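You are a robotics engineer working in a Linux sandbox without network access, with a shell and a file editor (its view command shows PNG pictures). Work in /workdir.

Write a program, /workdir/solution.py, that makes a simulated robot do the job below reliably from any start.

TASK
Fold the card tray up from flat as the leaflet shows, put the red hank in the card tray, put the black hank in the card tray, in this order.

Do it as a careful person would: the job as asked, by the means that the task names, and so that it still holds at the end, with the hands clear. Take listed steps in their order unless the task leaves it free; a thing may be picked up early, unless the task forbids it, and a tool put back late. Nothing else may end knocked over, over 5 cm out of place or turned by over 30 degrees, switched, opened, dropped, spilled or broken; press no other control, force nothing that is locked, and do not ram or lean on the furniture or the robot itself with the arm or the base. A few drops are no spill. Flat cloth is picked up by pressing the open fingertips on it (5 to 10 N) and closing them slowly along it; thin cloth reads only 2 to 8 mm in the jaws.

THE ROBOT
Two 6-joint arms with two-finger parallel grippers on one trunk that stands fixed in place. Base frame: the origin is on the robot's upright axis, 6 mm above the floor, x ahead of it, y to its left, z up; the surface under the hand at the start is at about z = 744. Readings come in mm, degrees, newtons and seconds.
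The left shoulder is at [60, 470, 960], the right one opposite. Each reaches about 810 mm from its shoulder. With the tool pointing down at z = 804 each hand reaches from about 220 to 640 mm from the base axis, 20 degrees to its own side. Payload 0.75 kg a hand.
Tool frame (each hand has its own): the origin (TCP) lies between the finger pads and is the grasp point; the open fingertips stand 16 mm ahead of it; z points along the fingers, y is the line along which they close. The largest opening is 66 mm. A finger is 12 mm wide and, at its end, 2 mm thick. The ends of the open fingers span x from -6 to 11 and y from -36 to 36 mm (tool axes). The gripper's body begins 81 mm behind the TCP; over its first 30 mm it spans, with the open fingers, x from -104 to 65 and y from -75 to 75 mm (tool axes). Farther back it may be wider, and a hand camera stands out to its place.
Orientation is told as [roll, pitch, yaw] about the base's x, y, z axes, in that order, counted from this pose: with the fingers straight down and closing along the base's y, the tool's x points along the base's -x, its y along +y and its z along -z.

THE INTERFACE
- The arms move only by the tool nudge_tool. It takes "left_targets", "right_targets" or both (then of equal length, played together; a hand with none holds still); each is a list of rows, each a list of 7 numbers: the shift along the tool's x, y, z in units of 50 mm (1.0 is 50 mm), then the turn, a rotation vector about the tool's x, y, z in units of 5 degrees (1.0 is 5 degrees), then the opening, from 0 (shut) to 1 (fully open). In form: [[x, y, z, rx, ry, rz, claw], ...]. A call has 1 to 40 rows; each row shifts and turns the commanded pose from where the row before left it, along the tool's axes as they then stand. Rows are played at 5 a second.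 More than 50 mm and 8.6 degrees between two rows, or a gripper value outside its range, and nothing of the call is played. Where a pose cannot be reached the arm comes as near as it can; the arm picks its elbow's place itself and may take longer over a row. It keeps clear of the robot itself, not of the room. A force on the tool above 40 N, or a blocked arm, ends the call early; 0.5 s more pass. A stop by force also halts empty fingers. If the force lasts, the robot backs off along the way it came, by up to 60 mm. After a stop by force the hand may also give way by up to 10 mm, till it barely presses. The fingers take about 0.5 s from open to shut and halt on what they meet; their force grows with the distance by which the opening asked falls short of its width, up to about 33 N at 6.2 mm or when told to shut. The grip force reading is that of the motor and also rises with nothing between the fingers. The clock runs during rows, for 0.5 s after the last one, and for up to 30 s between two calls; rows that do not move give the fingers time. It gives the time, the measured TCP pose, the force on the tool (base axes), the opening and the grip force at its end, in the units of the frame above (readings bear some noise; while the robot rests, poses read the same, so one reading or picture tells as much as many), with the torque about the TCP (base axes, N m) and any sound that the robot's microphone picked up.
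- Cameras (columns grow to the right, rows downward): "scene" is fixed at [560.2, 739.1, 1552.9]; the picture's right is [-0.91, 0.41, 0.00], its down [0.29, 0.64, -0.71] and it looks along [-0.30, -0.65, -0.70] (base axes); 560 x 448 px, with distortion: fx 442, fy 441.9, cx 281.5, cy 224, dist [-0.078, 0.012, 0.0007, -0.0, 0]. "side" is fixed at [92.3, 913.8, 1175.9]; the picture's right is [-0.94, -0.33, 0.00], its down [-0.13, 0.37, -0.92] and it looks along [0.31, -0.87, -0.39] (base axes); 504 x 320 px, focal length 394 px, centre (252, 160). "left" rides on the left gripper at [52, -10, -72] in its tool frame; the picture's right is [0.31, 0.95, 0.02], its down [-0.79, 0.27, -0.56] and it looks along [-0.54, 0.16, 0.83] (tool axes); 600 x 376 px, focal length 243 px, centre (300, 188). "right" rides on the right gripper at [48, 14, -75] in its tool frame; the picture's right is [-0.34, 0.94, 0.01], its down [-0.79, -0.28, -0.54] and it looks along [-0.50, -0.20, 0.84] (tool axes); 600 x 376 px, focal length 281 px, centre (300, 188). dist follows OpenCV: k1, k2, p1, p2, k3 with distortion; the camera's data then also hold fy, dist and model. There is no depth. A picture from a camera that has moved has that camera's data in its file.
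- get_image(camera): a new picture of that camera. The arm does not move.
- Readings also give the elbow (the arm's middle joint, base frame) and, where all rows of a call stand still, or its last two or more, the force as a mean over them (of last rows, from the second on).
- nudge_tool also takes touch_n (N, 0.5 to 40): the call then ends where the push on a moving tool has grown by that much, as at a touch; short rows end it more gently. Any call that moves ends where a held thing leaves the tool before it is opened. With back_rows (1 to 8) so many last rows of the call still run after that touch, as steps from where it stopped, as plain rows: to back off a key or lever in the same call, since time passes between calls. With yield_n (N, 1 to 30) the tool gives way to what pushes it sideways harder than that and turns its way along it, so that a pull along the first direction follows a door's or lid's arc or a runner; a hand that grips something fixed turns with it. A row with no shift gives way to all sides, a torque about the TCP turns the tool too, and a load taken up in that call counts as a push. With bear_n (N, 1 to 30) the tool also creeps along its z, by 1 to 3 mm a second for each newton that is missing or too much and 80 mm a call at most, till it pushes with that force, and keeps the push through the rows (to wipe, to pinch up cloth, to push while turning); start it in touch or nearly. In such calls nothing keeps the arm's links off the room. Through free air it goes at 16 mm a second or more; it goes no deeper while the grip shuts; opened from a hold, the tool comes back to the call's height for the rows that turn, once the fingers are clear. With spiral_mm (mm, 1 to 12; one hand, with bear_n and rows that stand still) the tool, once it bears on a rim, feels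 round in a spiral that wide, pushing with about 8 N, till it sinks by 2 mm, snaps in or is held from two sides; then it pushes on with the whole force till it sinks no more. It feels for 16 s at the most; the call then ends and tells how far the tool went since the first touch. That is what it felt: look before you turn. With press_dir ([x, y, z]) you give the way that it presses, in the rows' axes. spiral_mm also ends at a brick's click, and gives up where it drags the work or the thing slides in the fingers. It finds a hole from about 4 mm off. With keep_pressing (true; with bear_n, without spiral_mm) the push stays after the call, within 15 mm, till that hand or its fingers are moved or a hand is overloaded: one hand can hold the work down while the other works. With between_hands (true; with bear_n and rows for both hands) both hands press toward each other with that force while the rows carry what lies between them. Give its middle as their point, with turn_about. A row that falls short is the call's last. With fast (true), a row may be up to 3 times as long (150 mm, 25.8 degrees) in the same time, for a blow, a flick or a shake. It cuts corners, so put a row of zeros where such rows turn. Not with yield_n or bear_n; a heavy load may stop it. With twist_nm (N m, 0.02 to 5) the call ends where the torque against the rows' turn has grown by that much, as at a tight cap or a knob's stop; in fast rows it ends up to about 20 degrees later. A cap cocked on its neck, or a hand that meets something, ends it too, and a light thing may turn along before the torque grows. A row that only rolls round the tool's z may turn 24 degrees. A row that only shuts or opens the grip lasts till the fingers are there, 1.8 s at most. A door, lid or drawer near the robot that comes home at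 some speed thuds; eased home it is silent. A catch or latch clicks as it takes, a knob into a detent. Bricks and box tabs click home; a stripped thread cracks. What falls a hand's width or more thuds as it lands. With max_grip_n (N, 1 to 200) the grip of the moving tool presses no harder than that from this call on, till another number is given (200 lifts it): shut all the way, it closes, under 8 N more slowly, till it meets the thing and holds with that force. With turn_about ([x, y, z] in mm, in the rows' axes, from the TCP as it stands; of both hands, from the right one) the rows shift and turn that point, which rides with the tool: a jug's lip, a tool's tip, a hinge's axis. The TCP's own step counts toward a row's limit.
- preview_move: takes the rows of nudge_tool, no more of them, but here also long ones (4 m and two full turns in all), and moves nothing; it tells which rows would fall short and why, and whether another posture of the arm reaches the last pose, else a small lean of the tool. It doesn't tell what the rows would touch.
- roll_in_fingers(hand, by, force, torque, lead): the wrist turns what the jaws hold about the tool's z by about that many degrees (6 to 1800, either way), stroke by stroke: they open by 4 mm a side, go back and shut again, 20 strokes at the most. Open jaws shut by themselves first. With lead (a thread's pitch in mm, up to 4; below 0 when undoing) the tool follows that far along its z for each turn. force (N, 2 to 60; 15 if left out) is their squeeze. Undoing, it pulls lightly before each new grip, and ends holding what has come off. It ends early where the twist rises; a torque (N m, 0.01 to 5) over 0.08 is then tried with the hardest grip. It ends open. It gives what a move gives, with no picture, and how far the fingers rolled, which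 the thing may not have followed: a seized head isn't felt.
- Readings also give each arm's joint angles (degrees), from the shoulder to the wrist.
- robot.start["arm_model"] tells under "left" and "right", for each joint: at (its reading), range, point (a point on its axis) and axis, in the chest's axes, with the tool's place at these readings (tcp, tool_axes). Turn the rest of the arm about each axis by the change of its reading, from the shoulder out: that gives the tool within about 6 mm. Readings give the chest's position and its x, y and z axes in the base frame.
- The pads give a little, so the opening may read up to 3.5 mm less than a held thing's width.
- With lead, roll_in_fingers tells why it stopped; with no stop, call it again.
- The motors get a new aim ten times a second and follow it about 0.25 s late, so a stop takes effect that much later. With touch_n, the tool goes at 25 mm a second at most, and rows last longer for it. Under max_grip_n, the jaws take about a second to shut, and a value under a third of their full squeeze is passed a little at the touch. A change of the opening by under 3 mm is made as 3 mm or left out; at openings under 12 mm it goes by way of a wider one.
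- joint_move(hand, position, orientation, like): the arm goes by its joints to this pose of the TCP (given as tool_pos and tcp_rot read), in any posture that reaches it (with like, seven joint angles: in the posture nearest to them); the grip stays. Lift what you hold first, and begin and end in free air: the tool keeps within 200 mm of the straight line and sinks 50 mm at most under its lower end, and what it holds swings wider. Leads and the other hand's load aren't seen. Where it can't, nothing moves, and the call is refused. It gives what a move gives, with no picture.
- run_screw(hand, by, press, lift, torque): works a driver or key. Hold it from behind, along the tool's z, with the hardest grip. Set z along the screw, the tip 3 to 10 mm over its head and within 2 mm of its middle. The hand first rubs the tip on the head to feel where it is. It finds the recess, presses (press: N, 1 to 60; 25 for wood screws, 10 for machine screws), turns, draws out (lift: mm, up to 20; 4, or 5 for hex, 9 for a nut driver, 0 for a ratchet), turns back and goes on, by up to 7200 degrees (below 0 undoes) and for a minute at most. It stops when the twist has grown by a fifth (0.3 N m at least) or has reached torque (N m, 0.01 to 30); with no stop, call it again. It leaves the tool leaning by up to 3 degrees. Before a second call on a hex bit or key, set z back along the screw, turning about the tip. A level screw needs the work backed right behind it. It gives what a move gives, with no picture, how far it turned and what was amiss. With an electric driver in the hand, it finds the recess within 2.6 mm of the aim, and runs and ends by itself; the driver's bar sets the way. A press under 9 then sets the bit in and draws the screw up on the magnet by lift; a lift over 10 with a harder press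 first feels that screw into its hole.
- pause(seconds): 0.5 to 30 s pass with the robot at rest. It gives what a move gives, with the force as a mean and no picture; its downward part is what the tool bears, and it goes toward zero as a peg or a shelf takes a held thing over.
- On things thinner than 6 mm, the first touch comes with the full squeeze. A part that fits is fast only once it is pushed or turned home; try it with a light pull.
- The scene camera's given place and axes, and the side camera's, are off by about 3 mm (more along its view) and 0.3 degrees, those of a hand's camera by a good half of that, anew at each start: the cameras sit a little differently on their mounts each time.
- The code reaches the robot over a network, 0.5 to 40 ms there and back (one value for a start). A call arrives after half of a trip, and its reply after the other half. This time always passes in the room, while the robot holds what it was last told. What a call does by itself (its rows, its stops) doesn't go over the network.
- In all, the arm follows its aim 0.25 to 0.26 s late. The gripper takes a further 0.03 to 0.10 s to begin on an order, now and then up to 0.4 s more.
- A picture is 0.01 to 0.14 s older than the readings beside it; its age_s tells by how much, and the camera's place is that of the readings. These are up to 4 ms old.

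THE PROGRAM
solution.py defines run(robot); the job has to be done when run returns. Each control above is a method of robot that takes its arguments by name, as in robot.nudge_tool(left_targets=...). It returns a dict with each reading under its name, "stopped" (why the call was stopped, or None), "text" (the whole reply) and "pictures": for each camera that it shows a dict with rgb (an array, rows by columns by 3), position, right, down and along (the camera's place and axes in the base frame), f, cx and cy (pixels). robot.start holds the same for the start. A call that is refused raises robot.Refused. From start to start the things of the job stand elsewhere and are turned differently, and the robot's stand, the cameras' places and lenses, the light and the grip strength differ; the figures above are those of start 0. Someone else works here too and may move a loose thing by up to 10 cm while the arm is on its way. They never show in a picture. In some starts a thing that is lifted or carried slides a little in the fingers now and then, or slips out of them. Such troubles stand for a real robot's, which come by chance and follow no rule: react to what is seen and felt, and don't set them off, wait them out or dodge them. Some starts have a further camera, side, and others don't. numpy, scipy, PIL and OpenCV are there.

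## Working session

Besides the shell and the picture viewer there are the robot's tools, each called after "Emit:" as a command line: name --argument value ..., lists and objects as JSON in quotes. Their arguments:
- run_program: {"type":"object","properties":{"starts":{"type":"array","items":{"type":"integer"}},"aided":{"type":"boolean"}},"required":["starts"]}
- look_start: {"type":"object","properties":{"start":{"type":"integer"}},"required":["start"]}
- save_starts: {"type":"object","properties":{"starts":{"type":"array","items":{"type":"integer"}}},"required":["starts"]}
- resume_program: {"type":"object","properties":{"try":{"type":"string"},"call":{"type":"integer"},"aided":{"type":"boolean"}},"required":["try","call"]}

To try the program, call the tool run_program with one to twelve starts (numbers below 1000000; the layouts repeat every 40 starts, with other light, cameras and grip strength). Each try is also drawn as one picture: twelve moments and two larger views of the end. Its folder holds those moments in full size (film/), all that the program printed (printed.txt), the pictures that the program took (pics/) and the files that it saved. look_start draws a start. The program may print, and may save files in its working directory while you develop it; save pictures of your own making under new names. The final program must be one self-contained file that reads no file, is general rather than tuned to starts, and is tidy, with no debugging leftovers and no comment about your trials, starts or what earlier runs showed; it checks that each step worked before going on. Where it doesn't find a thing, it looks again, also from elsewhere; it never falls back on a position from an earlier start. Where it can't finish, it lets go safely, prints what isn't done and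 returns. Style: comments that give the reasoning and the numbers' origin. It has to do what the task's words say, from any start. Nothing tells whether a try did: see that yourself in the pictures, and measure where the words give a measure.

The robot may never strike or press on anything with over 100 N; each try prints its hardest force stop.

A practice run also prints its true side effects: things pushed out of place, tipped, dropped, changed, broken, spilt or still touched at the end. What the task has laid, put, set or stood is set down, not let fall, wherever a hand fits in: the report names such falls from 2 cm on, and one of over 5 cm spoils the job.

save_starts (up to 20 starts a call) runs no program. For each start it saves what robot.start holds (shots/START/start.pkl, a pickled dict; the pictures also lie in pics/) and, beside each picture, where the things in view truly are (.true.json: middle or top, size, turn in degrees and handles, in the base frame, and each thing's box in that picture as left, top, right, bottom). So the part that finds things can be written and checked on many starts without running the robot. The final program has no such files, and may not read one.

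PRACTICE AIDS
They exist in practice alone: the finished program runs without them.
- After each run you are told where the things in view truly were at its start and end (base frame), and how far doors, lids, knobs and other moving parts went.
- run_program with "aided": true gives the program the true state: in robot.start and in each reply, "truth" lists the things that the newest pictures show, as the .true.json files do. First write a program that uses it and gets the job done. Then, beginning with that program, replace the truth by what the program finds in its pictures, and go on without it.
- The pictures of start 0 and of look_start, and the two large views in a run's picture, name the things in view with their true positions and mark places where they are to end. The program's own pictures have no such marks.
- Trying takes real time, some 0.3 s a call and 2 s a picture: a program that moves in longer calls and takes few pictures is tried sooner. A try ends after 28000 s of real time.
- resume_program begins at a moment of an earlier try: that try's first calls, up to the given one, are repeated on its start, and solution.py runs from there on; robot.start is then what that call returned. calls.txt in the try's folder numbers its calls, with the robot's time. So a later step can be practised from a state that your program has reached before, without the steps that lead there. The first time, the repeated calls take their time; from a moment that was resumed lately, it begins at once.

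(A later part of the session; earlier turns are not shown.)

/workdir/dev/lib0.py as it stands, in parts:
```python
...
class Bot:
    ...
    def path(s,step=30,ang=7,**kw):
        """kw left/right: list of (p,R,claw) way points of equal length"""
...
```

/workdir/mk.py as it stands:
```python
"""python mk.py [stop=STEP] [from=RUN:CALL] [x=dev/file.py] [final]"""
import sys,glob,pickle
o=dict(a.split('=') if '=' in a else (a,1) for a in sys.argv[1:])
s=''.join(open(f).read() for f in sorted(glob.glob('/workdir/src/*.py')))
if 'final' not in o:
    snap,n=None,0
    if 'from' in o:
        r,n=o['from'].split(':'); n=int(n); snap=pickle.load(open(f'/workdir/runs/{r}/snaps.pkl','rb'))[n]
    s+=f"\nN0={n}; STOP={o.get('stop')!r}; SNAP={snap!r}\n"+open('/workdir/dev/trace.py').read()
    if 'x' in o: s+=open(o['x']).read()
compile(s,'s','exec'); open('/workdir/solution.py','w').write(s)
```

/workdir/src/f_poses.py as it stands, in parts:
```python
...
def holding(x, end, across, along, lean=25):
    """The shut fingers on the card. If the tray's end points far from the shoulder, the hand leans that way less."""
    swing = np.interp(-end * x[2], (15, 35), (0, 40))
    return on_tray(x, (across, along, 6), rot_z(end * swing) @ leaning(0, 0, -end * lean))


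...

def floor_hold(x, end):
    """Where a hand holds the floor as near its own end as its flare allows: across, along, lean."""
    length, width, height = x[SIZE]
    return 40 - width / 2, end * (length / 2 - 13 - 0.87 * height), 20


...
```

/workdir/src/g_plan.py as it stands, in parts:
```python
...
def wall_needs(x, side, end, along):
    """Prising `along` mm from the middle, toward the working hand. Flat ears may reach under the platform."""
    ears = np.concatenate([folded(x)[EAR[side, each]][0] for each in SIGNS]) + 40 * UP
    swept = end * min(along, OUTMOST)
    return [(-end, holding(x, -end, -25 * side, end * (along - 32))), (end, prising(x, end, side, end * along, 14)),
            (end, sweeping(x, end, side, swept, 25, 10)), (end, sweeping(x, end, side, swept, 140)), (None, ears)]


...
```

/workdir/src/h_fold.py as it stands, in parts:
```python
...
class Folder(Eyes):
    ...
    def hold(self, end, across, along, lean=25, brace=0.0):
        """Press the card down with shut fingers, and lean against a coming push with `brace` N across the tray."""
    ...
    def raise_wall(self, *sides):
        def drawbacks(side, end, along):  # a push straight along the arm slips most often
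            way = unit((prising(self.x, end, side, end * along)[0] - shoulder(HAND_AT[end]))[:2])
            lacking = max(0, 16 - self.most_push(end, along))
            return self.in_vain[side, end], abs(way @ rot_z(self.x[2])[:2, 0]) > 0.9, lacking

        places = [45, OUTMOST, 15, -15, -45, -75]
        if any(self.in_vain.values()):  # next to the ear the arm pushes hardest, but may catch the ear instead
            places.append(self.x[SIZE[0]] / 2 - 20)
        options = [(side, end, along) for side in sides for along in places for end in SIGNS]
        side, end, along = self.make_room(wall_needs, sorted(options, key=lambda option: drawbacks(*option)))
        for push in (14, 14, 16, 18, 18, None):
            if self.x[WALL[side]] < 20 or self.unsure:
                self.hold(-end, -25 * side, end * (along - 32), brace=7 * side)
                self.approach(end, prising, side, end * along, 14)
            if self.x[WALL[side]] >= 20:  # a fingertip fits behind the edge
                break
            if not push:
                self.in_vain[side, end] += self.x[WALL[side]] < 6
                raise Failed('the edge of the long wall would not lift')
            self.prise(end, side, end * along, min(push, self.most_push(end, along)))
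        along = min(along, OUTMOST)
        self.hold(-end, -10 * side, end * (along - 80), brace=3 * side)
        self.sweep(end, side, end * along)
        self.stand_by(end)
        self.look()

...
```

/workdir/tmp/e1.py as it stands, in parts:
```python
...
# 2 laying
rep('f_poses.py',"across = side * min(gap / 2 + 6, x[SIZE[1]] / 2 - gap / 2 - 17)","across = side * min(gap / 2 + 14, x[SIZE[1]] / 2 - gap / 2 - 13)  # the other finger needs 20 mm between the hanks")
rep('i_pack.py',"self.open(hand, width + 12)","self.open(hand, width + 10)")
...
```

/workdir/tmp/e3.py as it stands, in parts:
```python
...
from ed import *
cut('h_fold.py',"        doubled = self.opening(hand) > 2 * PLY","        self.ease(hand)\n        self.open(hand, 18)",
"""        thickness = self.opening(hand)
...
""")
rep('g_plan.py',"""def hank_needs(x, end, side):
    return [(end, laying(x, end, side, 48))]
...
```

```bash
cd /workdir && python - <<'E'
import sys; sys.path.insert(0,'/workdir'); from ed import *
rep('f_poses.py','''def floor_hold(x, end):''','''def prising_hold(end, side, along):
    """Where the other hand holds the floor: near the line of the push, so that the tray does not turn.

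    A finger that slips off the far wall's edge springs some 30 mm toward that hand's end, and is left room for it.
    """
    return -25 * side, end * (along - (55 if side > 0 else 32))


def floor_hold(x, end):''')
rep('g_plan.py','holding(x, -end, -25 * side, end * (along - 32))','holding(x, -end, *prising_hold(end, side, along))')
rep('h_fold.py','self.hold(-end, -25 * side, end * (along - 32), brace=7 * side)','self.hold(-end, *prising_hold(end, side, along), brace=7 * side)')
E
python mk.py final; awk 'length>120' solution.py; python mk.py stop=turn_ear
```

```text
(no output)
```

Emit:
run_program --starts '[266,185,175,195,104,113,92,89]' --aided true

```text
start 266: the program ran to its end; ended at 332 s after 226 calls; force stops 0; side effects: lead tray is still touched; picture: runs/079_start266/film.png
truly, at the start (base frame, mm): card tray middle [422.0, -76.0, 754.0], turned -63.0 degrees; red hank middle [533.0, 211.0, 764.0], turned 83.0 degrees; card tray inside top [425.0, -74.0, 756.0], turned -63.0 degrees; black hank middle [362.0, -522.0, 764.0], turned -158.0 degrees; card tray left outer wall middle [361.0, 43.0, 754.0], turned to 0.0 degrees (shut 90.0, open 0.0); card tray left wall top middle [347.0, 71.0, 754.0], turned to 0.0 degrees (shut 90.0, open 0.0); card tray left inner wall middle [333.0, 98.0, 754.0], turned to 0.0 degrees (shut 90.0, open 0.0); card tray left front ear middle [272.0, 0.0, 754.0], turned to 0.0 degrees (shut 90.0, open 0.0); card tray left back ear middle [450.0, 90.0, 754.0], turned to 0.0 degrees (shut 90.0, open 0.0); card tray right front ear middle [394.0, -242.0, 754.0], turned to 0.0 degrees (shut 90.0, open 0.0); card tray front wall middle [332.0, -122.0, 754.0], turned to 0.0 degrees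 (shut 90.0, open 0.0); card tray back wall middle [512.0, -30.0, 754.0], turned to 0.0 degrees (shut 90.0, open 0.0); card tray right outer wall middle [482.0, -195.0, 754.0], turned to 0.0 degrees (shut 90.0, open 0.0); card tray right wall top middle [496.0, -223.0, 754.0], turned to 0.0 degrees (shut 90.0, open 0.0); card tray right inner wall middle [510.0, -250.0, 754.0], turned to 0.0 degrees (shut 90.0, open 0.0); card tray right back ear middle [572.0, -152.0, 754.0], turned to 0.0 degrees (shut 90.0, open 0.0)
truly, at the end (base frame, mm): card tray middle [367.0, -39.0, 754.0], turned -84.0 degrees; red hank middle [533.0, 211.0, 764.0], turned 83.0 degrees; card tray inside top [371.0, -38.0, 756.0], turned -84.0 degrees; black hank middle [362.0, -522.0, 764.0], turned -158.0 degrees; card tray front wall middle [290.0, -46.0, 782.0], turned to 82.1 degrees (shut 90.0, open 0.0); card tray back wall middle [442.0, -32.0, 782.0], turned to 86.3 degrees (shut 90.0, open 0.0); card tray right outer wall middle [380.0, -172.0, 754.0], turned to 0.0 degrees (shut 90.0, open 0.0); card tray left inner wall middle [348.0, 156.0, 754.0], turned to -0.0 degrees (shut 90.0, open 0.0); card tray right front ear middle [299.0, -181.0, 780.0], turned to -8.7 degrees (shut 90.0, open 0.0); card tray left wall top middle [351.0, 125.0, 754.0], turned to 0.2 degrees (shut 90.0, open 0.0); card tray left front ear middle [273.0, 88.0, 780.0], turned to -8.7 degrees (shut 90.0, open 0.0); card tray right wall top middle [383.0, -203.0, 754.0], turned to -0.0 degrees (shut 90.0, open 0.0); card tray left outer wall middle [354.0, 94.0, 754.0], turned to 0.0 degrees (shut 90.0, open 0.0); card tray left back ear middle [435.0, 103.0, 780.0], turned to -11.4 degrees (shut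 90.0, open 0.0); card tray right inner wall middle [386.0, -233.0, 754.0], turned to -0.0 degrees (shut 90.0, open 0.0); leaflet middle [753.0, -75.0, 885.0], turned -86.0 degrees
truly, parts that move: card tray left outer wall turns from 90 (shut) to 0 (open) degrees: 0 at the start, 0 to 2 on the way, 0 at the end; card tray left wall top turns from 90 (shut) to 0 (open) degrees: 0 at the start, 0 to 0.2 on the way, 0.2 at the end; card tray left inner wall turns from 90 (shut) to 0 (open) degrees: 0 at the start, 0 to 0 on the way, -0 at the end; card tray left front ear turns from 90 (shut) to 0 (open) degrees: 0 at the start, -21.6 to 0 on the way, -8.7 at the end; card tray left back ear turns from 90 (shut) to 0 (open) degrees: 0 at the start, -25.2 to 1.9 on the way, -11.4 at the end; card tray right front ear turns from 90 (shut) to 0 (open) degrees: 0 at the start, -21.6 to 0 on the way, -8.7 at the end; card tray front wall turns from 90 (shut) to 0 (open) degrees: 0 at the start, 0 to 145.8 on the way, 82.1 at the end; card tray back wall turns from 90 (shut) to 0 (open) degrees: 0 at the start, 0 to 145.3 on the way, 86.3 at the end

start 185: the program ran to its end; ended at 305 s after 204 calls; force stops 0; side effects: lead tray is still touched; picture: runs/079_start185/film.png
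truly, at the start (base frame, mm): card tray middle [431.0, -123.0, 759.0], turned 110.0 degrees; red hank middle [357.0, 357.0, 769.0], turned -146.0 degrees; card tray inside top [427.0, -124.0, 760.0], turned 110.0 degrees; black hank middle [325.0, -425.0, 769.0], turned -31.0 degrees; card tray right inner wall middle [364.0, 59.0, 759.0], turned to 0.0 degrees (shut 90.0, open 0.0); card tray right wall top middle [375.0, 29.0, 759.0], turned to 0.0 degrees (shut 90.0, open 0.0); card tray right outer wall middle [386.0, -1.0, 759.0], turned to 0.0 degrees (shut 90.0, open 0.0); card tray right back ear middle [291.0, -35.0, 759.0], turned to 0.0 degrees (shut 90.0, open 0.0); card tray right front ear middle [480.0, 36.0, 759.0], turned to 0.0 degrees (shut 90.0, open 0.0); card tray back wall middle [335.0, -159.0, 759.0], turned to 0.0 degrees (shut 90.0, open 0.0); card tray left back ear middle [382.0, -281.0, 759.0], turned to 0.0 degrees (shut 90.0, open 0.0); card tray front wall middle [527.0, -87.0, 759.0], turned to 0.0 degrees (shut 90.0, open 0.0); card tray left outer wall middle [477.0, -245.0, 759.0], turned to 0.0 degrees (shut 90.0, open 0.0); card tray left wall top middle [488.0, -275.0, 759.0], turned to 0.0 degrees (shut 90.0, open 0.0); card tray left inner wall middle [499.0, -305.0, 759.0], turned to 0.0 degrees (shut 90.0, open 0.0); card tray left front ear middle [572.0, -211.0, 759.0], turned to 0.0 degrees (shut 90.0, open 0.0)
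truly, at the end (base frame, mm): card tray middle [369.0, -57.0, 759.0], turned 92.0 degrees; red hank middle [357.0, 357.0, 769.0], turned -146.0 degrees; card tray inside top [365.0, -57.0, 760.0], turned 92.0 degrees; black hank middle [325.0, -425.0, 769.0], turned -31.0 degrees; card tray back wall middle [292.0, -60.0, 787.0], turned to 84.2 degrees (shut 90.0, open 0.0); card tray front wall middle [444.0, -54.0, 788.0], turned to 87.7 degrees (shut 90.0, open 0.0); card tray left outer wall middle [374.0, -187.0, 759.0], turned to 0.0 degrees (shut 90.0, open 0.0); card tray left back ear middle [292.0, -191.0, 785.0], turned to -11.0 degrees (shut 90.0, open 0.0); card tray right inner wall middle [361.0, 137.0, 759.0], turned to -0.0 degrees (shut 90.0, open 0.0); card tray right wall top middle [362.0, 106.0, 759.0], turned to -0.0 degrees (shut 90.0, open 0.0); card tray right back ear middle [281.0, 70.0, 785.0], turned to -11.0 degrees (shut 90.0, open 0.0); card tray left front ear middle [458.0, -184.0, 786.0], turned to -15.3 degrees (shut 90.0, open 0.0); card tray left wall top middle [376.0, -219.0, 759.0], turned to -0.0 degrees (shut 90.0, open 0.0); card tray right outer wall middle [363.0, 74.0, 759.0], turned to 0.0 degrees (shut 90.0, open 0.0); card tray right front ear middle [447.0, 77.0, 786.0], turned to -15.3 degrees (shut 90.0, open 0.0); card tray left inner wall middle [377.0, -251.0, 759.0], turned to -0.0 degrees (shut 90.0, open 0.0)
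truly, parts that move: card tray right inner wall turns from 90 (shut) to 0 (open) degrees: 0 at the start, 0 to 0 on the way, -0 at the end; card tray right wall top turns from 90 (shut) to 0 (open) degrees: 0 at the start, 0 to 0 on the way, -0 at the end; card tray right outer wall turns from 90 (shut) to 0 (open) degrees: 0 at the start, 0 to 0.2 on the way, 0 at the end; card tray right back ear turns from 90 (shut) to 0 (open) degrees: 0 at the start, -24.7 to 0 on the way, -11 at the end; card tray right front ear turns from 90 (shut) to 0 (open) degrees: 0 at the start, -32 to 0.2 on the way, -15.3 at the end; card tray back wall turns from 90 (shut) to 0 (open) degrees: 0 at the start, 0 to 145.1 on the way, 84.2 at the end; card tray left back ear turns from 90 (shut) to 0 (open) degrees: 0 at the start, -24.7 to 0 on the way, -11 at the end; card tray front wall turns from 90 (shut) to 0 (open) degrees: 0 at the start, 0 to 147.8 on the way, 87.7 at the end

start 175: the program ran to its end; ended at 345 s after 234 calls; force stops 0; side effects: lead tray is still touched; picture: runs/079_start175/film.png
truly, at the start (base frame, mm): card tray middle [398.0, -43.0, 752.0], turned -81.0 degrees; red hank middle [393.0, 325.0, 762.0], turned -71.0 degrees; card tray inside top [403.0, -42.0, 754.0], turned -81.0 degrees; black hank middle [413.0, -367.0, 762.0], turned 161.0 degrees; card tray left outer wall middle [375.0, 105.0, 752.0], turned to 0.0 degrees (shut 90.0, open 0.0); card tray left wall top middle [370.0, 138.0, 752.0], turned to 0.0 degrees (shut 90.0, open 0.0); card tray left front ear middle [269.0, 90.0, 752.0], turned to 0.0 degrees (shut 90.0, open 0.0); card tray left inner wall middle [365.0, 171.0, 752.0], turned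 to 0.0 degrees (shut 90.0, open 0.0); card tray right front ear middle [316.0, -208.0, 752.0], turned to 0.0 degrees (shut 90.0, open 0.0); card tray right wall top middle [427.0, -223.0, 752.0], turned to 0.0 degrees (shut 90.0, open 0.0); card tray left back ear middle [481.0, 123.0, 752.0], turned to 0.0 degrees (shut 90.0, open 0.0); card tray right outer wall middle [422.0, -190.0, 752.0], turned to 0.0 degrees (shut 90.0, open 0.0); card tray right inner wall middle [432.0, -256.0, 752.0], turned to 0.0 degrees (shut 90.0, open 0.0); card tray front wall middle [291.0, -59.0, 752.0], turned to 0.0 degrees (shut 90.0, open 0.0); card tray back wall middle [506.0, -26.0, 752.0], turned to 0.0 degrees (shut 90.0, open 0.0); card tray right back ear middle [528.0, -175.0, 752.0], turned to 0.0 degrees (shut 90.0, open 0.0)
truly, at the end (base frame, mm): card tray middle [401.0, -46.0, 752.0], turned -80.0 degrees; red hank middle [393.0, 325.0, 762.0], turned -71.0 degrees; card tray inside top [406.0, -45.0, 754.0], turned -80.0 degrees; black hank middle [413.0, -367.0, 762.0], turned 161.0 degrees; card tray front wall middle [322.0, -59.0, 782.0], turned to 87.0 degrees (shut 90.0, open 0.0); card tray back wall middle [480.0, -32.0, 782.0], turned to 87.3 degrees (shut 90.0, open 0.0); card tray right outer wall middle [427.0, -193.0, 752.0], turned to 0.0 degrees (shut 90.0, open 0.0); card tray left inner wall middle [364.0, 167.0, 752.0], turned to -0.0 degrees (shut 90.0, open 0.0); card tray left wall top middle [370.0, 134.0, 752.0], turned to 0.0 degrees (shut 90.0, open 0.0); card tray left outer wall middle [376.0, 102.0, 752.0], turned to 0.0 degrees (shut 90.0, open 0.0); card tray left front ear middle [289.0, 87.0, 780.0], turned to -12.9 degrees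 (shut 90.0, open 0.0); card tray left back ear middle [462.0, 117.0, 780.0], turned to -13.2 degrees (shut 90.0, open 0.0); card tray right front ear middle [341.0, -209.0, 780.0], turned to -12.9 degrees (shut 90.0, open 0.0); card tray right back ear middle [514.0, -178.0, 780.0], turned to -13.2 degrees (shut 90.0, open 0.0); card tray right wall top middle [433.0, -226.0, 752.0], turned to -0.0 degrees (shut 90.0, open 0.0); card tray right inner wall middle [438.0, -258.0, 752.0], turned to 0.0 degrees (shut 90.0, open 0.0)
truly, parts that move: card tray left outer wall turns from 90 (shut) to 0 (open) degrees: 0 at the start, 0 to 0.1 on the way, 0 at the end; card tray left wall top turns from 90 (shut) to 0 (open) degrees: 0 at the start, 0 to 0 on the way, 0 at the end; card tray left front ear turns from 90 (shut) to 0 (open) degrees: 0 at the start, -27.9 to 0 on the way, -12.9 at the end; card tray left inner wall turns from 90 (shut) to 0 (open) degrees: 0 at the start, 0 to 0 on the way, -0 at the end; card tray right front ear turns from 90 (shut) to 0 (open) degrees: 0 at the start, -27.9 to 0 on the way, -12.9 at the end; card tray right wall top turns from 90 (shut) to 0 (open) degrees: 0 at the start, 0 to 0 on the way, -0 at the end; card tray left back ear turns from 90 (shut) to 0 (open) degrees: 0 at the start, -27.9 to 0 on the way, -13.2 at the end; card tray right outer wall turns from 90 (shut) to 0 (open) degrees: 0 at the start, 0 to 0 on the way, 0 at the end

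start 195: the program ran to its end; ended at 338 s after 228 calls; force stops 0; side effects: lead tray is still touched; picture: runs/079_start195/film.png
truly, at the start (base frame, mm): card tray middle [401.0, -117.0, 743.0], turned -79.0 degrees; red hank middle [325.0, 247.0, 754.0], turned -111.0 degrees; card tray inside top [406.0, -116.0, 745.0], turned -79.0 degrees; black hank middle [347.0, -461.0, 754.0], turned 120.0 degrees; card tray left inner wall middle [361.0, 82.0, 743.0], turned to 0.0 degrees (shut 90.0, open 0.0); card tray left wall top middle [368.0, 50.0, 743.0], turned to 0.0 degrees (shut 90.0, open 0.0); card tray left outer wall middle [374.0, 18.0, 743.0], turned to 0.0 degrees (shut 90.0, open 0.0); card tray left front ear middle [270.0, -1.0, 743.0], turned to 0.0 degrees (shut 90.0, open 0.0); card tray left back ear middle [477.0, 41.0, 743.0], turned to 0.0 degrees (shut 90.0, open 0.0); card tray front wall middle [297.0, -138.0, 743.0], turned to 0.0 degrees (shut 90.0, open 0.0); card tray right front ear middle [326.0, -275.0, 743.0], turned to 0.0 degrees (shut 90.0, open 0.0); card tray back wall middle [506.0, -96.0, 743.0], turned to 0.0 degrees (shut 90.0, open 0.0); card tray right wall top middle [435.0, -284.0, 743.0], turned to 0.0 degrees (shut 90.0, open 0.0); card tray right outer wall middle [429.0, -252.0, 743.0], turned to 0.0 degrees (shut 90.0, open 0.0); card tray right inner wall middle [441.0, -315.0, 743.0], turned to 0.0 degrees (shut 90.0, open 0.0); card tray right back ear middle [532.0, -233.0, 743.0], turned to 0.0 degrees (shut 90.0, open 0.0)
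truly, at the end (base frame, mm): card tray middle [363.0, -63.0, 743.0], turned -90.0 degrees; red hank middle [325.0, 247.0, 754.0], turned -111.0 degrees; card tray inside top [368.0, -63.0, 745.0], turned -90.0 degrees; black hank middle [347.0, -461.0, 754.0], turned 120.0 degrees; card tray left outer wall middle [363.0, 75.0, 743.0], turned to 0.0 degrees (shut 90.0, open 0.0); card tray left wall top middle [363.0, 107.0, 743.0], turned to -0.1 degrees (shut 90.0, open 0.0); card tray left front ear middle [276.0, 76.0, 770.0], turned to -10.8 degrees (shut 90.0, open 0.0); card tray left inner wall middle [363.0, 139.0, 743.0], turned to -0.0 degrees (shut 90.0, open 0.0); card tray left back ear middle [448.0, 76.0, 771.0], turned to -9.2 degrees (shut 90.0, open 0.0); card tray front wall middle [282.0, -63.0, 772.0], turned to 83.4 degrees (shut 90.0, open 0.0); card tray back wall middle [443.0, -63.0, 772.0], turned to 85.5 degrees (shut 90.0, open 0.0); card tray right front ear middle [276.0, -202.0, 770.0], turned to -10.8 degrees (shut 90.0, open 0.0); card tray right inner wall middle [363.0, -265.0, 743.0], turned to 0.0 degrees (shut 90.0, open 0.0); card tray right wall top middle [363.0, -233.0, 743.0], turned to 0.0 degrees (shut 90.0, open 0.0); card tray right outer wall middle [363.0, -201.0, 743.0], turned to -0.0 degrees (shut 90.0, open 0.0); card tray right back ear middle [448.0, -202.0, 771.0], turned to -9.2 degrees (shut 90.0, open 0.0)
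truly, parts that move: card tray left inner wall turns from 90 (shut) to 0 (open) degrees: 0 at the start, 0 to 0 on the way, -0 at the end; card tray left wall top turns from 90 (shut) to 0 (open) degrees: 0 at the start, -0.1 to 0 on the way, -0.1 at the end; card tray left outer wall turns from 90 (shut) to 0 (open) degrees: 0 at the start, 0 to 0.5 on the way, 0 at the end; card tray left front ear turns from 90 (shut) to 0 (open) degrees: 0 at the start, -24.5 to 0 on the way, -10.8 at the end; card tray left back ear turns from 90 (shut) to 0 (open) degrees: 0 at the start, -21.6 to 0.5 on the way, -9.2 at the end; card tray front wall turns from 90 (shut) to 0 (open) degrees: 0 at the start, 0 to 145.1 on the way, 83.4 at the end; card tray right front ear turns from 90 (shut) to 0 (open) degrees: 0 at the start, -24.5 to 0 on the way, -10.8 at the end; card tray back wall turns from 90 (shut) to 0 (open) degrees: 0 at the start, 0 to 144.1 on the way, 85.5 at the end

start 104: the program ran to its end; ended at 354 s after 250 calls; force stops 0; side effects: lead tray is still touched; picture: runs/079_start104/film.png
truly, at the start (base frame, mm): card tray middle [406.0, -26.0, 749.0], turned -46.0 degrees; red hank middle [251.0, 288.0, 760.0], turned -82.0 degrees; card tray inside top [409.0, -23.0, 750.0], turned -46.0 degrees; black hank middle [615.0, -343.0, 760.0], turned -71.0 degrees; card tray left outer wall middle [314.0, 71.0, 749.0], turned to 0.0 degrees (shut 90.0, open 0.0); card tray left wall top middle [292.0, 93.0, 749.0], turned to 0.0 degrees (shut 90.0, open 0.0); card tray left inner wall middle [271.0, 116.0, 749.0], turned to 0.0 degrees (shut 90.0, open 0.0); card tray left back ear middle [386.0, 143.0, 749.0], turned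 to 0.0 degrees (shut 90.0, open 0.0); card tray right front ear middle [427.0, -194.0, 749.0], turned to 0.0 degrees (shut 90.0, open 0.0); card tray front wall middle [332.0, -97.0, 749.0], turned to 0.0 degrees (shut 90.0, open 0.0); card tray left front ear middle [239.0, 2.0, 749.0], turned to 0.0 degrees (shut 90.0, open 0.0); card tray back wall middle [481.0, 46.0, 749.0], turned to 0.0 degrees (shut 90.0, open 0.0); card tray right outer wall middle [499.0, -122.0, 749.0], turned to 0.0 degrees (shut 90.0, open 0.0); card tray right wall top middle [520.0, -145.0, 749.0], turned to 0.0 degrees (shut 90.0, open 0.0); card tray right inner wall middle [541.0, -167.0, 749.0], turned to 0.0 degrees (shut 90.0, open 0.0); card tray right back ear middle [574.0, -53.0, 749.0], turned to 0.0 degrees (shut 90.0, open 0.0)
truly, at the end (base frame, mm): card tray middle [389.0, -14.0, 749.0], turned -78.0 degrees; red hank middle [251.0, 288.0, 760.0], turned -82.0 degrees; card tray inside top [393.0, -13.0, 750.0], turned -78.0 degrees; black hank middle [615.0, -343.0, 760.0], turned -71.0 degrees; card tray back wall middle [464.0, 2.0, 777.0], turned to 86.0 degrees (shut 90.0, open 0.0); card tray left outer wall middle [360.0, 116.0, 749.0], turned to 0.0 degrees (shut 90.0, open 0.0); card tray front wall middle [314.0, -30.0, 777.0], turned to 87.2 degrees (shut 90.0, open 0.0); card tray left back ear middle [443.0, 136.0, 775.0], turned to -13.1 degrees (shut 90.0, open 0.0); card tray right front ear middle [336.0, -164.0, 775.0], turned to -13.1 degrees (shut 90.0, open 0.0); card tray left wall top middle [354.0, 147.0, 749.0], turned to -0.0 degrees (shut 90.0, open 0.0); card tray left front ear middle [278.0, 100.0, 775.0], turned to -13.1 degrees (shut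 90.0, open 0.0); card tray left inner wall middle [347.0, 177.0, 749.0], turned to -0.0 degrees (shut 90.0, open 0.0); card tray right inner wall middle [431.0, -205.0, 749.0], turned to -0.0 degrees (shut 90.0, open 0.0); card tray right wall top middle [424.0, -175.0, 749.0], turned to 0.0 degrees (shut 90.0, open 0.0); card tray right outer wall middle [418.0, -145.0, 749.0], turned to -0.0 degrees (shut 90.0, open 0.0); card tray right back ear middle [501.0, -128.0, 775.0], turned to -13.0 degrees (shut 90.0, open 0.0)
truly, parts that move: card tray left outer wall turns from 90 (shut) to 0 (open) degrees: 0 at the start, 0 to 0.1 on the way, 0 at the end; card tray left wall top turns from 90 (shut) to 0 (open) degrees: 0 at the start, 0 to 0 on the way, -0 at the end; card tray left inner wall turns from 90 (shut) to 0 (open) degrees: 0 at the start, 0 to 0 on the way, -0 at the end; card tray left back ear turns from 90 (shut) to 0 (open) degrees: 0 at the start, -27.9 to 0 on the way, -13.1 at the end; card tray right front ear turns from 90 (shut) to 0 (open) degrees: 0 at the start, -27.9 to 0.1 on the way, -13.1 at the end; card tray front wall turns from 90 (shut) to 0 (open) degrees: 0 at the start, 0 to 146.9 on the way, 87.2 at the end; card tray left front ear turns from 90 (shut) to 0 (open) degrees: 0 at the start, -27.9 to 0.1 on the way, -13.1 at the end; card tray back wall turns from 90 (shut) to 0 (open) degrees: 0 at the start, 0 to 146.6 on the way, 86 at the end

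start 113: the program ran to its end; ended at 361 s after 250 calls; force stops 0; side effects: lead tray is still touched; picture: runs/079_start113/film.png
truly, at the start (base frame, mm): card tray middle [377.0, -31.0, 742.0], turned -120.0 degrees; red hank middle [316.0, 317.0, 752.0], turned 105.0 degrees; card tray inside top [381.0, -33.0, 744.0], turned -120.0 degrees; black hank middle [325.0, -417.0, 752.0], turned 133.0 degrees; card tray left front ear middle [358.0, 141.0, 742.0], turned to 0.0 degrees (shut 90.0, open 0.0); card tray front wall middle [288.0, 20.0, 742.0], turned to 0.0 degrees (shut 90.0, open 0.0); card tray left outer wall middle [448.0, 93.0, 742.0], turned to 0.0 degrees (shut 90.0, open 0.0); card tray left wall top middle [466.0, 123.0, 742.0], turned to 0.0 degrees (shut 90.0, open 0.0); card tray left inner wall middle [482.0, 153.0, 742.0], turned to 0.0 degrees (shut 90.0, open 0.0); card tray right back ear middle [396.0, -204.0, 742.0], turned to 0.0 degrees (shut 90.0, open 0.0); card tray left back ear middle [536.0, 40.0, 742.0], turned to 0.0 degrees (shut 90.0, open 0.0); card tray back wall middle [467.0, -83.0, 742.0], turned to 0.0 degrees (shut 90.0, open 0.0); card tray right front ear middle [219.0, -103.0, 742.0], turned to 0.0 degrees (shut 90.0, open 0.0); card tray right inner wall middle [272.0, -216.0, 742.0], turned to 0.0 degrees (shut 90.0, open 0.0); card tray right wall top middle [289.0, -186.0, 742.0], turned to 0.0 degrees (shut 90.0, open 0.0); card tray right outer wall middle [306.0, -156.0, 742.0], turned to 0.0 degrees (shut 90.0, open 0.0)
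truly, at the end (base frame, mm): card tray middle [396.0, 1.0, 742.0], turned -101.0 degrees; red hank middle [316.0, 317.0, 752.0], turned 105.0 degrees; card tray inside top [400.0, 0.0, 744.0], turned -101.0 degrees; black hank middle [325.0, -417.0, 752.0], turned 133.0 degrees; card tray back wall middle [469.0, -13.0, 774.0], turned to 85.7 degrees (shut 90.0, open 0.0); card tray right outer wall middle [369.0, -140.0, 742.0], turned to 0.0 degrees (shut 90.0, open 0.0); card tray front wall middle [323.0, 15.0, 774.0], turned to 86.0 degrees (shut 90.0, open 0.0); card tray right back ear middle [449.0, -152.0, 772.0], turned to -11.8 degrees (shut 90.0, open 0.0); card tray left front ear middle [344.0, 153.0, 772.0], turned to -10.5 degrees (shut 90.0, open 0.0); card tray right wall top middle [362.0, -174.0, 742.0], turned to 0.0 degrees (shut 90.0, open 0.0); card tray right front ear middle [291.0, -121.0, 772.0], turned to -10.5 degrees (shut 90.0, open 0.0); card tray left inner wall middle [436.0, 209.0, 742.0], turned to 0.0 degrees (shut 90.0, open 0.0); card tray left wall top middle [429.0, 176.0, 742.0], turned to -0.0 degrees (shut 90.0, open 0.0); card tray left outer wall middle [423.0, 141.0, 742.0], turned to 0.0 degrees (shut 90.0, open 0.0); card tray right inner wall middle [356.0, -207.0, 742.0], turned to -0.0 degrees (shut 90.0, open 0.0); card tray left back ear middle [501.0, 123.0, 772.0], turned to -11.8 degrees (shut 90.0, open 0.0)
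truly, parts that move: card tray left front ear turns from 90 (shut) to 0 (open) degrees: 0 at the start, -23.7 to 0 on the way, -10.5 at the end; card tray front wall turns from 90 (shut) to 0 (open) degrees: 0 at the start, 0 to 144.9 on the way, 86 at the end; card tray left outer wall turns from 90 (shut) to 0 (open) degrees: 0 at the start, 0 to 0 on the way, 0 at the end; card tray left wall top turns from 90 (shut) to 0 (open) degrees: 0 at the start, 0 to 0 on the way, -0 at the end; card tray left inner wall turns from 90 (shut) to 0 (open) degrees: 0 at the start, 0 to 0 on the way, 0 at the end; card tray right back ear turns from 90 (shut) to 0 (open) degrees: 0 at the start, -26.2 to 0 on the way, -11.8 at the end; card tray left back ear turns from 90 (shut) to 0 (open) degrees: 0 at the start, -26.2 to 0 on the way, -11.8 at the end; card tray back wall turns from 90 (shut) to 0 (open) degrees: 0 at the start, 0 to 145.8 on the way, 85.7 at the end

start 92: the program ran to its end; ended at 357 s after 254 calls; force stops 0; side effects: lead tray is still touched; picture: runs/079_start92/film.png
truly, at the start (base frame, mm): card tray middle [413.0, -61.0, 757.0], turned -113.0 degrees; red hank middle [601.0, 181.0, 769.0], turned -28.0 degrees; card tray inside top [416.0, -62.0, 759.0], turned -113.0 degrees; black hank middle [468.0, -437.0, 769.0], turned -24.0 degrees; card tray right inner wall middle [333.0, -246.0, 757.0], turned to 0.0 degrees (shut 90.0, open 0.0); card tray right wall top middle [345.0, -219.0, 757.0], turned to 0.0 degrees (shut 90.0, open 0.0); card tray right outer wall middle [357.0, -192.0, 757.0], turned to 0.0 degrees (shut 90.0, open 0.0); card tray right back ear middle [440.0, -227.0, 757.0], turned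 to 0.0 degrees (shut 90.0, open 0.0); card tray right front ear middle [273.0, -156.0, 757.0], turned to 0.0 degrees (shut 90.0, open 0.0); card tray back wall middle [498.0, -97.0, 757.0], turned to 0.0 degrees (shut 90.0, open 0.0); card tray front wall middle [328.0, -24.0, 757.0], turned to 0.0 degrees (shut 90.0, open 0.0); leaflet middle [742.0, -146.0, 889.0], turned -95.0 degrees; card tray left outer wall middle [469.0, 70.0, 757.0], turned to 0.0 degrees (shut 90.0, open 0.0); card tray left back ear middle [552.0, 34.0, 757.0], turned to 0.0 degrees (shut 90.0, open 0.0); card tray left front ear middle [385.0, 106.0, 757.0], turned to 0.0 degrees (shut 90.0, open 0.0); card tray left wall top middle [480.0, 97.0, 757.0], turned to 0.0 degrees (shut 90.0, open 0.0)
truly, at the end (base frame, mm): card tray middle [417.0, -17.0, 757.0], turned -98.0 degrees; red hank middle [601.0, 181.0, 769.0], turned -28.0 degrees; card tray inside top [420.0, -18.0, 759.0], turned -98.0 degrees; black hank middle [468.0, -437.0, 769.0], turned -24.0 degrees; card tray front wall middle [347.0, -8.0, 783.0], turned to 80.6 degrees (shut 90.0, open 0.0); card tray back wall middle [483.0, -26.0, 784.0], turned to 87.1 degrees (shut 90.0, open 0.0); card tray left outer wall middle [436.0, 124.0, 757.0], turned to 0.0 degrees (shut 90.0, open 0.0); card tray right inner wall middle [390.0, -217.0, 757.0], turned to -0.0 degrees (shut 90.0, open 0.0); card tray right wall top middle [394.0, -188.0, 757.0], turned to -0.0 degrees (shut 90.0, open 0.0); card tray left front ear middle [361.0, 133.0, 781.0], turned to -11.1 degrees (shut 90.0, open 0.0); card tray right front ear middle [323.0, -147.0, 781.0], turned to -11.1 degrees (shut 90.0, open 0.0); card tray left back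 ear middle [509.0, 113.0, 782.0], turned to -12.8 degrees (shut 90.0, open 0.0); card tray right outer wall middle [398.0, -158.0, 757.0], turned to 0.0 degrees (shut 90.0, open 0.0); card tray left wall top middle [440.0, 153.0, 757.0], turned to 0.0 degrees (shut 90.0, open 0.0); card tray right back ear middle [471.0, -167.0, 782.0], turned to -12.8 degrees (shut 90.0, open 0.0); card tray left inner wall middle [444.0, 182.0, 757.0], turned to 0.0 degrees (shut 90.0, open 0.0)
truly, parts that move: card tray right inner wall turns from 90 (shut) to 0 (open) degrees: 0 at the start, 0 to 0 on the way, -0 at the end; card tray right wall top turns from 90 (shut) to 0 (open) degrees: 0 at the start, 0 to 0 on the way, -0 at the end; card tray right outer wall turns from 90 (shut) to 0 (open) degrees: 0 at the start, 0 to 0.1 on the way, 0 at the end; card tray right back ear turns from 90 (shut) to 0 (open) degrees: 0 at the start, -27.9 to 0.1 on the way, -12.8 at the end; card tray right front ear turns from 90 (shut) to 0 (open) degrees: 0 at the start, -25.1 to 0 on the way, -11.1 at the end; card tray back wall turns from 90 (shut) to 0 (open) degrees: 0 at the start, 0 to 146.7 on the way, 87.1 at the end; card tray front wall turns from 90 (shut) to 0 (open) degrees: 0 at the start, 0 to 145.2 on the way, 80.6 at the end; card tray left outer wall turns from 90 (shut) to 0 (open) degrees: 0 at the start, 0 to 0 on the way, 0 at the end

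start 89: the program ran to its end; ended at 333 s after 226 calls; force stops 0; side effects: lead tray is still touched; picture: runs/079_start89/film.png
truly, at the start (base frame, mm): card tray middle [413.0, -55.0, 758.0], turned -87.0 degrees; red hank middle [595.0, 248.0, 770.0], turned -11.0 degrees; card tray inside top [417.0, -55.0, 760.0], turned -87.0 degrees; black hank middle [355.0, -402.0, 770.0], turned -67.0 degrees; card tray right front ear middle [317.0, -210.0, 758.0], turned to 0.0 degrees (shut 90.0, open 0.0); card tray front wall middle [308.0, -60.0, 758.0], turned to 0.0 degrees (shut 90.0, open 0.0); card tray right outer wall middle [420.0, -201.0, 758.0], turned to 0.0 degrees (shut 90.0, open 0.0); card tray right wall top middle [422.0, -231.0, 758.0], turned to 0.0 degrees (shut 90.0, open 0.0); card tray right inner wall middle [423.0, -261.0, 758.0], turned to 0.0 degrees (shut 90.0, open 0.0); card tray right back ear middle [524.0, -199.0, 758.0], turned to 0.0 degrees (shut 90.0, open 0.0); card tray back wall middle [518.0, -50.0, 758.0], turned to 0.0 degrees (shut 90.0, open 0.0); card tray left front ear middle [302.0, 89.0, 758.0], turned to 0.0 degrees (shut 90.0, open 0.0); card tray left outer wall middle [405.0, 91.0, 758.0], turned to 0.0 degrees (shut 90.0, open 0.0); card tray left wall top middle [404.0, 121.0, 758.0], turned to 0.0 degrees (shut 90.0, open 0.0); card tray left inner wall middle [402.0, 151.0, 758.0], turned to 0.0 degrees (shut 90.0, open 0.0); card tray left back ear middle [509.0, 100.0, 758.0], turned to 0.0 degrees (shut 90.0, open 0.0)
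truly, at the end (base frame, mm): card tray middle [387.0, -4.0, 758.0], turned -92.0 degrees; red hank middle [595.0, 248.0, 770.0], turned -11.0 degrees; card tray inside top [392.0, -4.0, 760.0], turned -92.0 degrees; black hank middle [355.0, -402.0, 770.0], turned -67.0 degrees; card tray front wall middle [307.0, 0.0, 786.0], turned to 83.3 degrees (shut 90.0, open 0.0); card tray left outer wall middle [393.0, 142.0, 758.0], turned to 0.0 degrees (shut 90.0, open 0.0); card tray back wall middle [466.0, -7.0, 786.0], turned to 86.1 degrees (shut 90.0, open 0.0); card tray left front ear middle [306.0, 149.0, 784.0], turned to -11.0 degrees (shut 90.0, open 0.0); card tray left wall top middle [394.0, 173.0, 758.0], turned to -0.0 degrees (shut 90.0, open 0.0); card tray right front ear middle [294.0, -149.0, 784.0], turned to -11.0 degrees (shut 90.0, open 0.0); card tray right inner wall middle [379.0, -210.0, 758.0], turned to -0.0 degrees (shut 90.0, open 0.0); card tray right wall top middle [380.0, -180.0, 758.0], turned to -0.0 degrees (shut 90.0, open 0.0); card tray left back ear middle [479.0, 142.0, 784.0], turned to -10.9 degrees (shut 90.0, open 0.0); card tray right outer wall middle [381.0, -149.0, 758.0], turned to 0.0 degrees (shut 90.0, open 0.0); card tray left inner wall middle [396.0, 203.0, 758.0], turned to -0.0 degrees (shut 90.0, open 0.0); card tray right back ear middle [467.0, -156.0, 784.0], turned to -10.9 degrees (shut 90.0, open 0.0)
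truly, parts that move: card tray right front ear turns from 90 (shut) to 0 (open) degrees: 0 at the start, -24.7 to 0 on the way, -11 at the end; card tray front wall turns from 90 (shut) to 0 (open) degrees: 0 at the start, 0 to 145.1 on the way, 83.3 at the end; card tray right outer wall turns from 90 (shut) to 0 (open) degrees: 0 at the start, 0 to 0.2 on the way, 0 at the end; card tray right wall top turns from 90 (shut) to 0 (open) degrees: 0 at the start, 0 to 0 on the way, -0 at the end; card tray right inner wall turns from 90 (shut) to 0 (open) degrees: 0 at the start, 0 to 0 on the way, -0 at the end; card tray right back ear turns from 90 (shut) to 0 (open) degrees: 0 at the start, -24.6 to 0.3 on the way, -10.9 at the end; card tray back wall turns from 90 (shut) to 0 (open) degrees: 0 at the start, 0 to 145.1 on the way, 86.1 at the end; card tray left front ear turns from 90 (shut) to 0 (open) degrees: 0 at the start, -24.7 to 0 on the way, -11 at the end
```

```bash
cd /workdir && mkdir -p bak079 && cp src/*.py bak079/ && python mk.py final && cp solution.py final080.py && diff final075.py solution.py; grep -c "While" runs/079_*/out.txt | tr '\n' ' '
```

```text
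723c723,726
<         """High over the table, where the arm hides the least of it from the fixed cameras."""
---
>         """High over the table, where the arm hides the least of it from the fixed cameras.
> 
>         No hand goes farther out than its shoulder: a wall of the room may stand right beside the robot.
>         """
735c738
<                                 for x, y in ((300, 430), (150, 230), (420, 430), (270, 600))),
---
>                                 for x, y in ((300, 430), (150, 230), (420, 430), (240, 470))),
954a958,965
> def prising_hold(end, side, along):
>     """Where the other hand holds the floor: near the line of the push, so that the tray does not turn.
> 
>     A finger that slips off the far wall's edge springs some 30 mm toward that hand's end, and is left room for it.
>     """
>     return -25 * side, end * (along - (55 if side > 0 else 32))
> 
> 
975,976c986,988
<     R = leaning(np.degrees(np.arctan2(way[1], way[0])))
<     return reachable(hand, placed(vec(*place - 75 * way, x[3] + 200), R, FULL_GAP))
---
>     R, tip = leaning(np.degrees(np.arctan2(way[1], way[0]))), vec(*place - 75 * way, x[3] + 200)
>     tip[1] = np.clip(tip[1], shoulder('right')[1], shoulder('left')[1])  # off the room's walls
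>     return reachable(hand, placed(tip, R, FULL_GAP))
999c1011
<     return [(-end, holding(x, -end, -25 * side, end * (along - 32))), (end, prising(x, end, side, end * along, 14)),
---
>     return [(-end, holding(x, -end, *prising_hold(end, side, along))), (end, prising(x, end, side, end * along, 14)),
1202c1214
<                 self.hold(-end, -25 * side, end * (along - 32), brace=7 * side)
---
>                 self.hold(-end, *prising_hold(end, side, along), brace=7 * side)
runs/079_start104/out.txt:0 runs/079_start113/out.txt:0 runs/079_start175/out.txt:0 runs/079_start185/out.txt:0 runs/079_start195/out.txt:0 runs/079_start266/out.txt:0 runs/079_start89/out.txt:0 runs/079_start92/out.txt:0 
```

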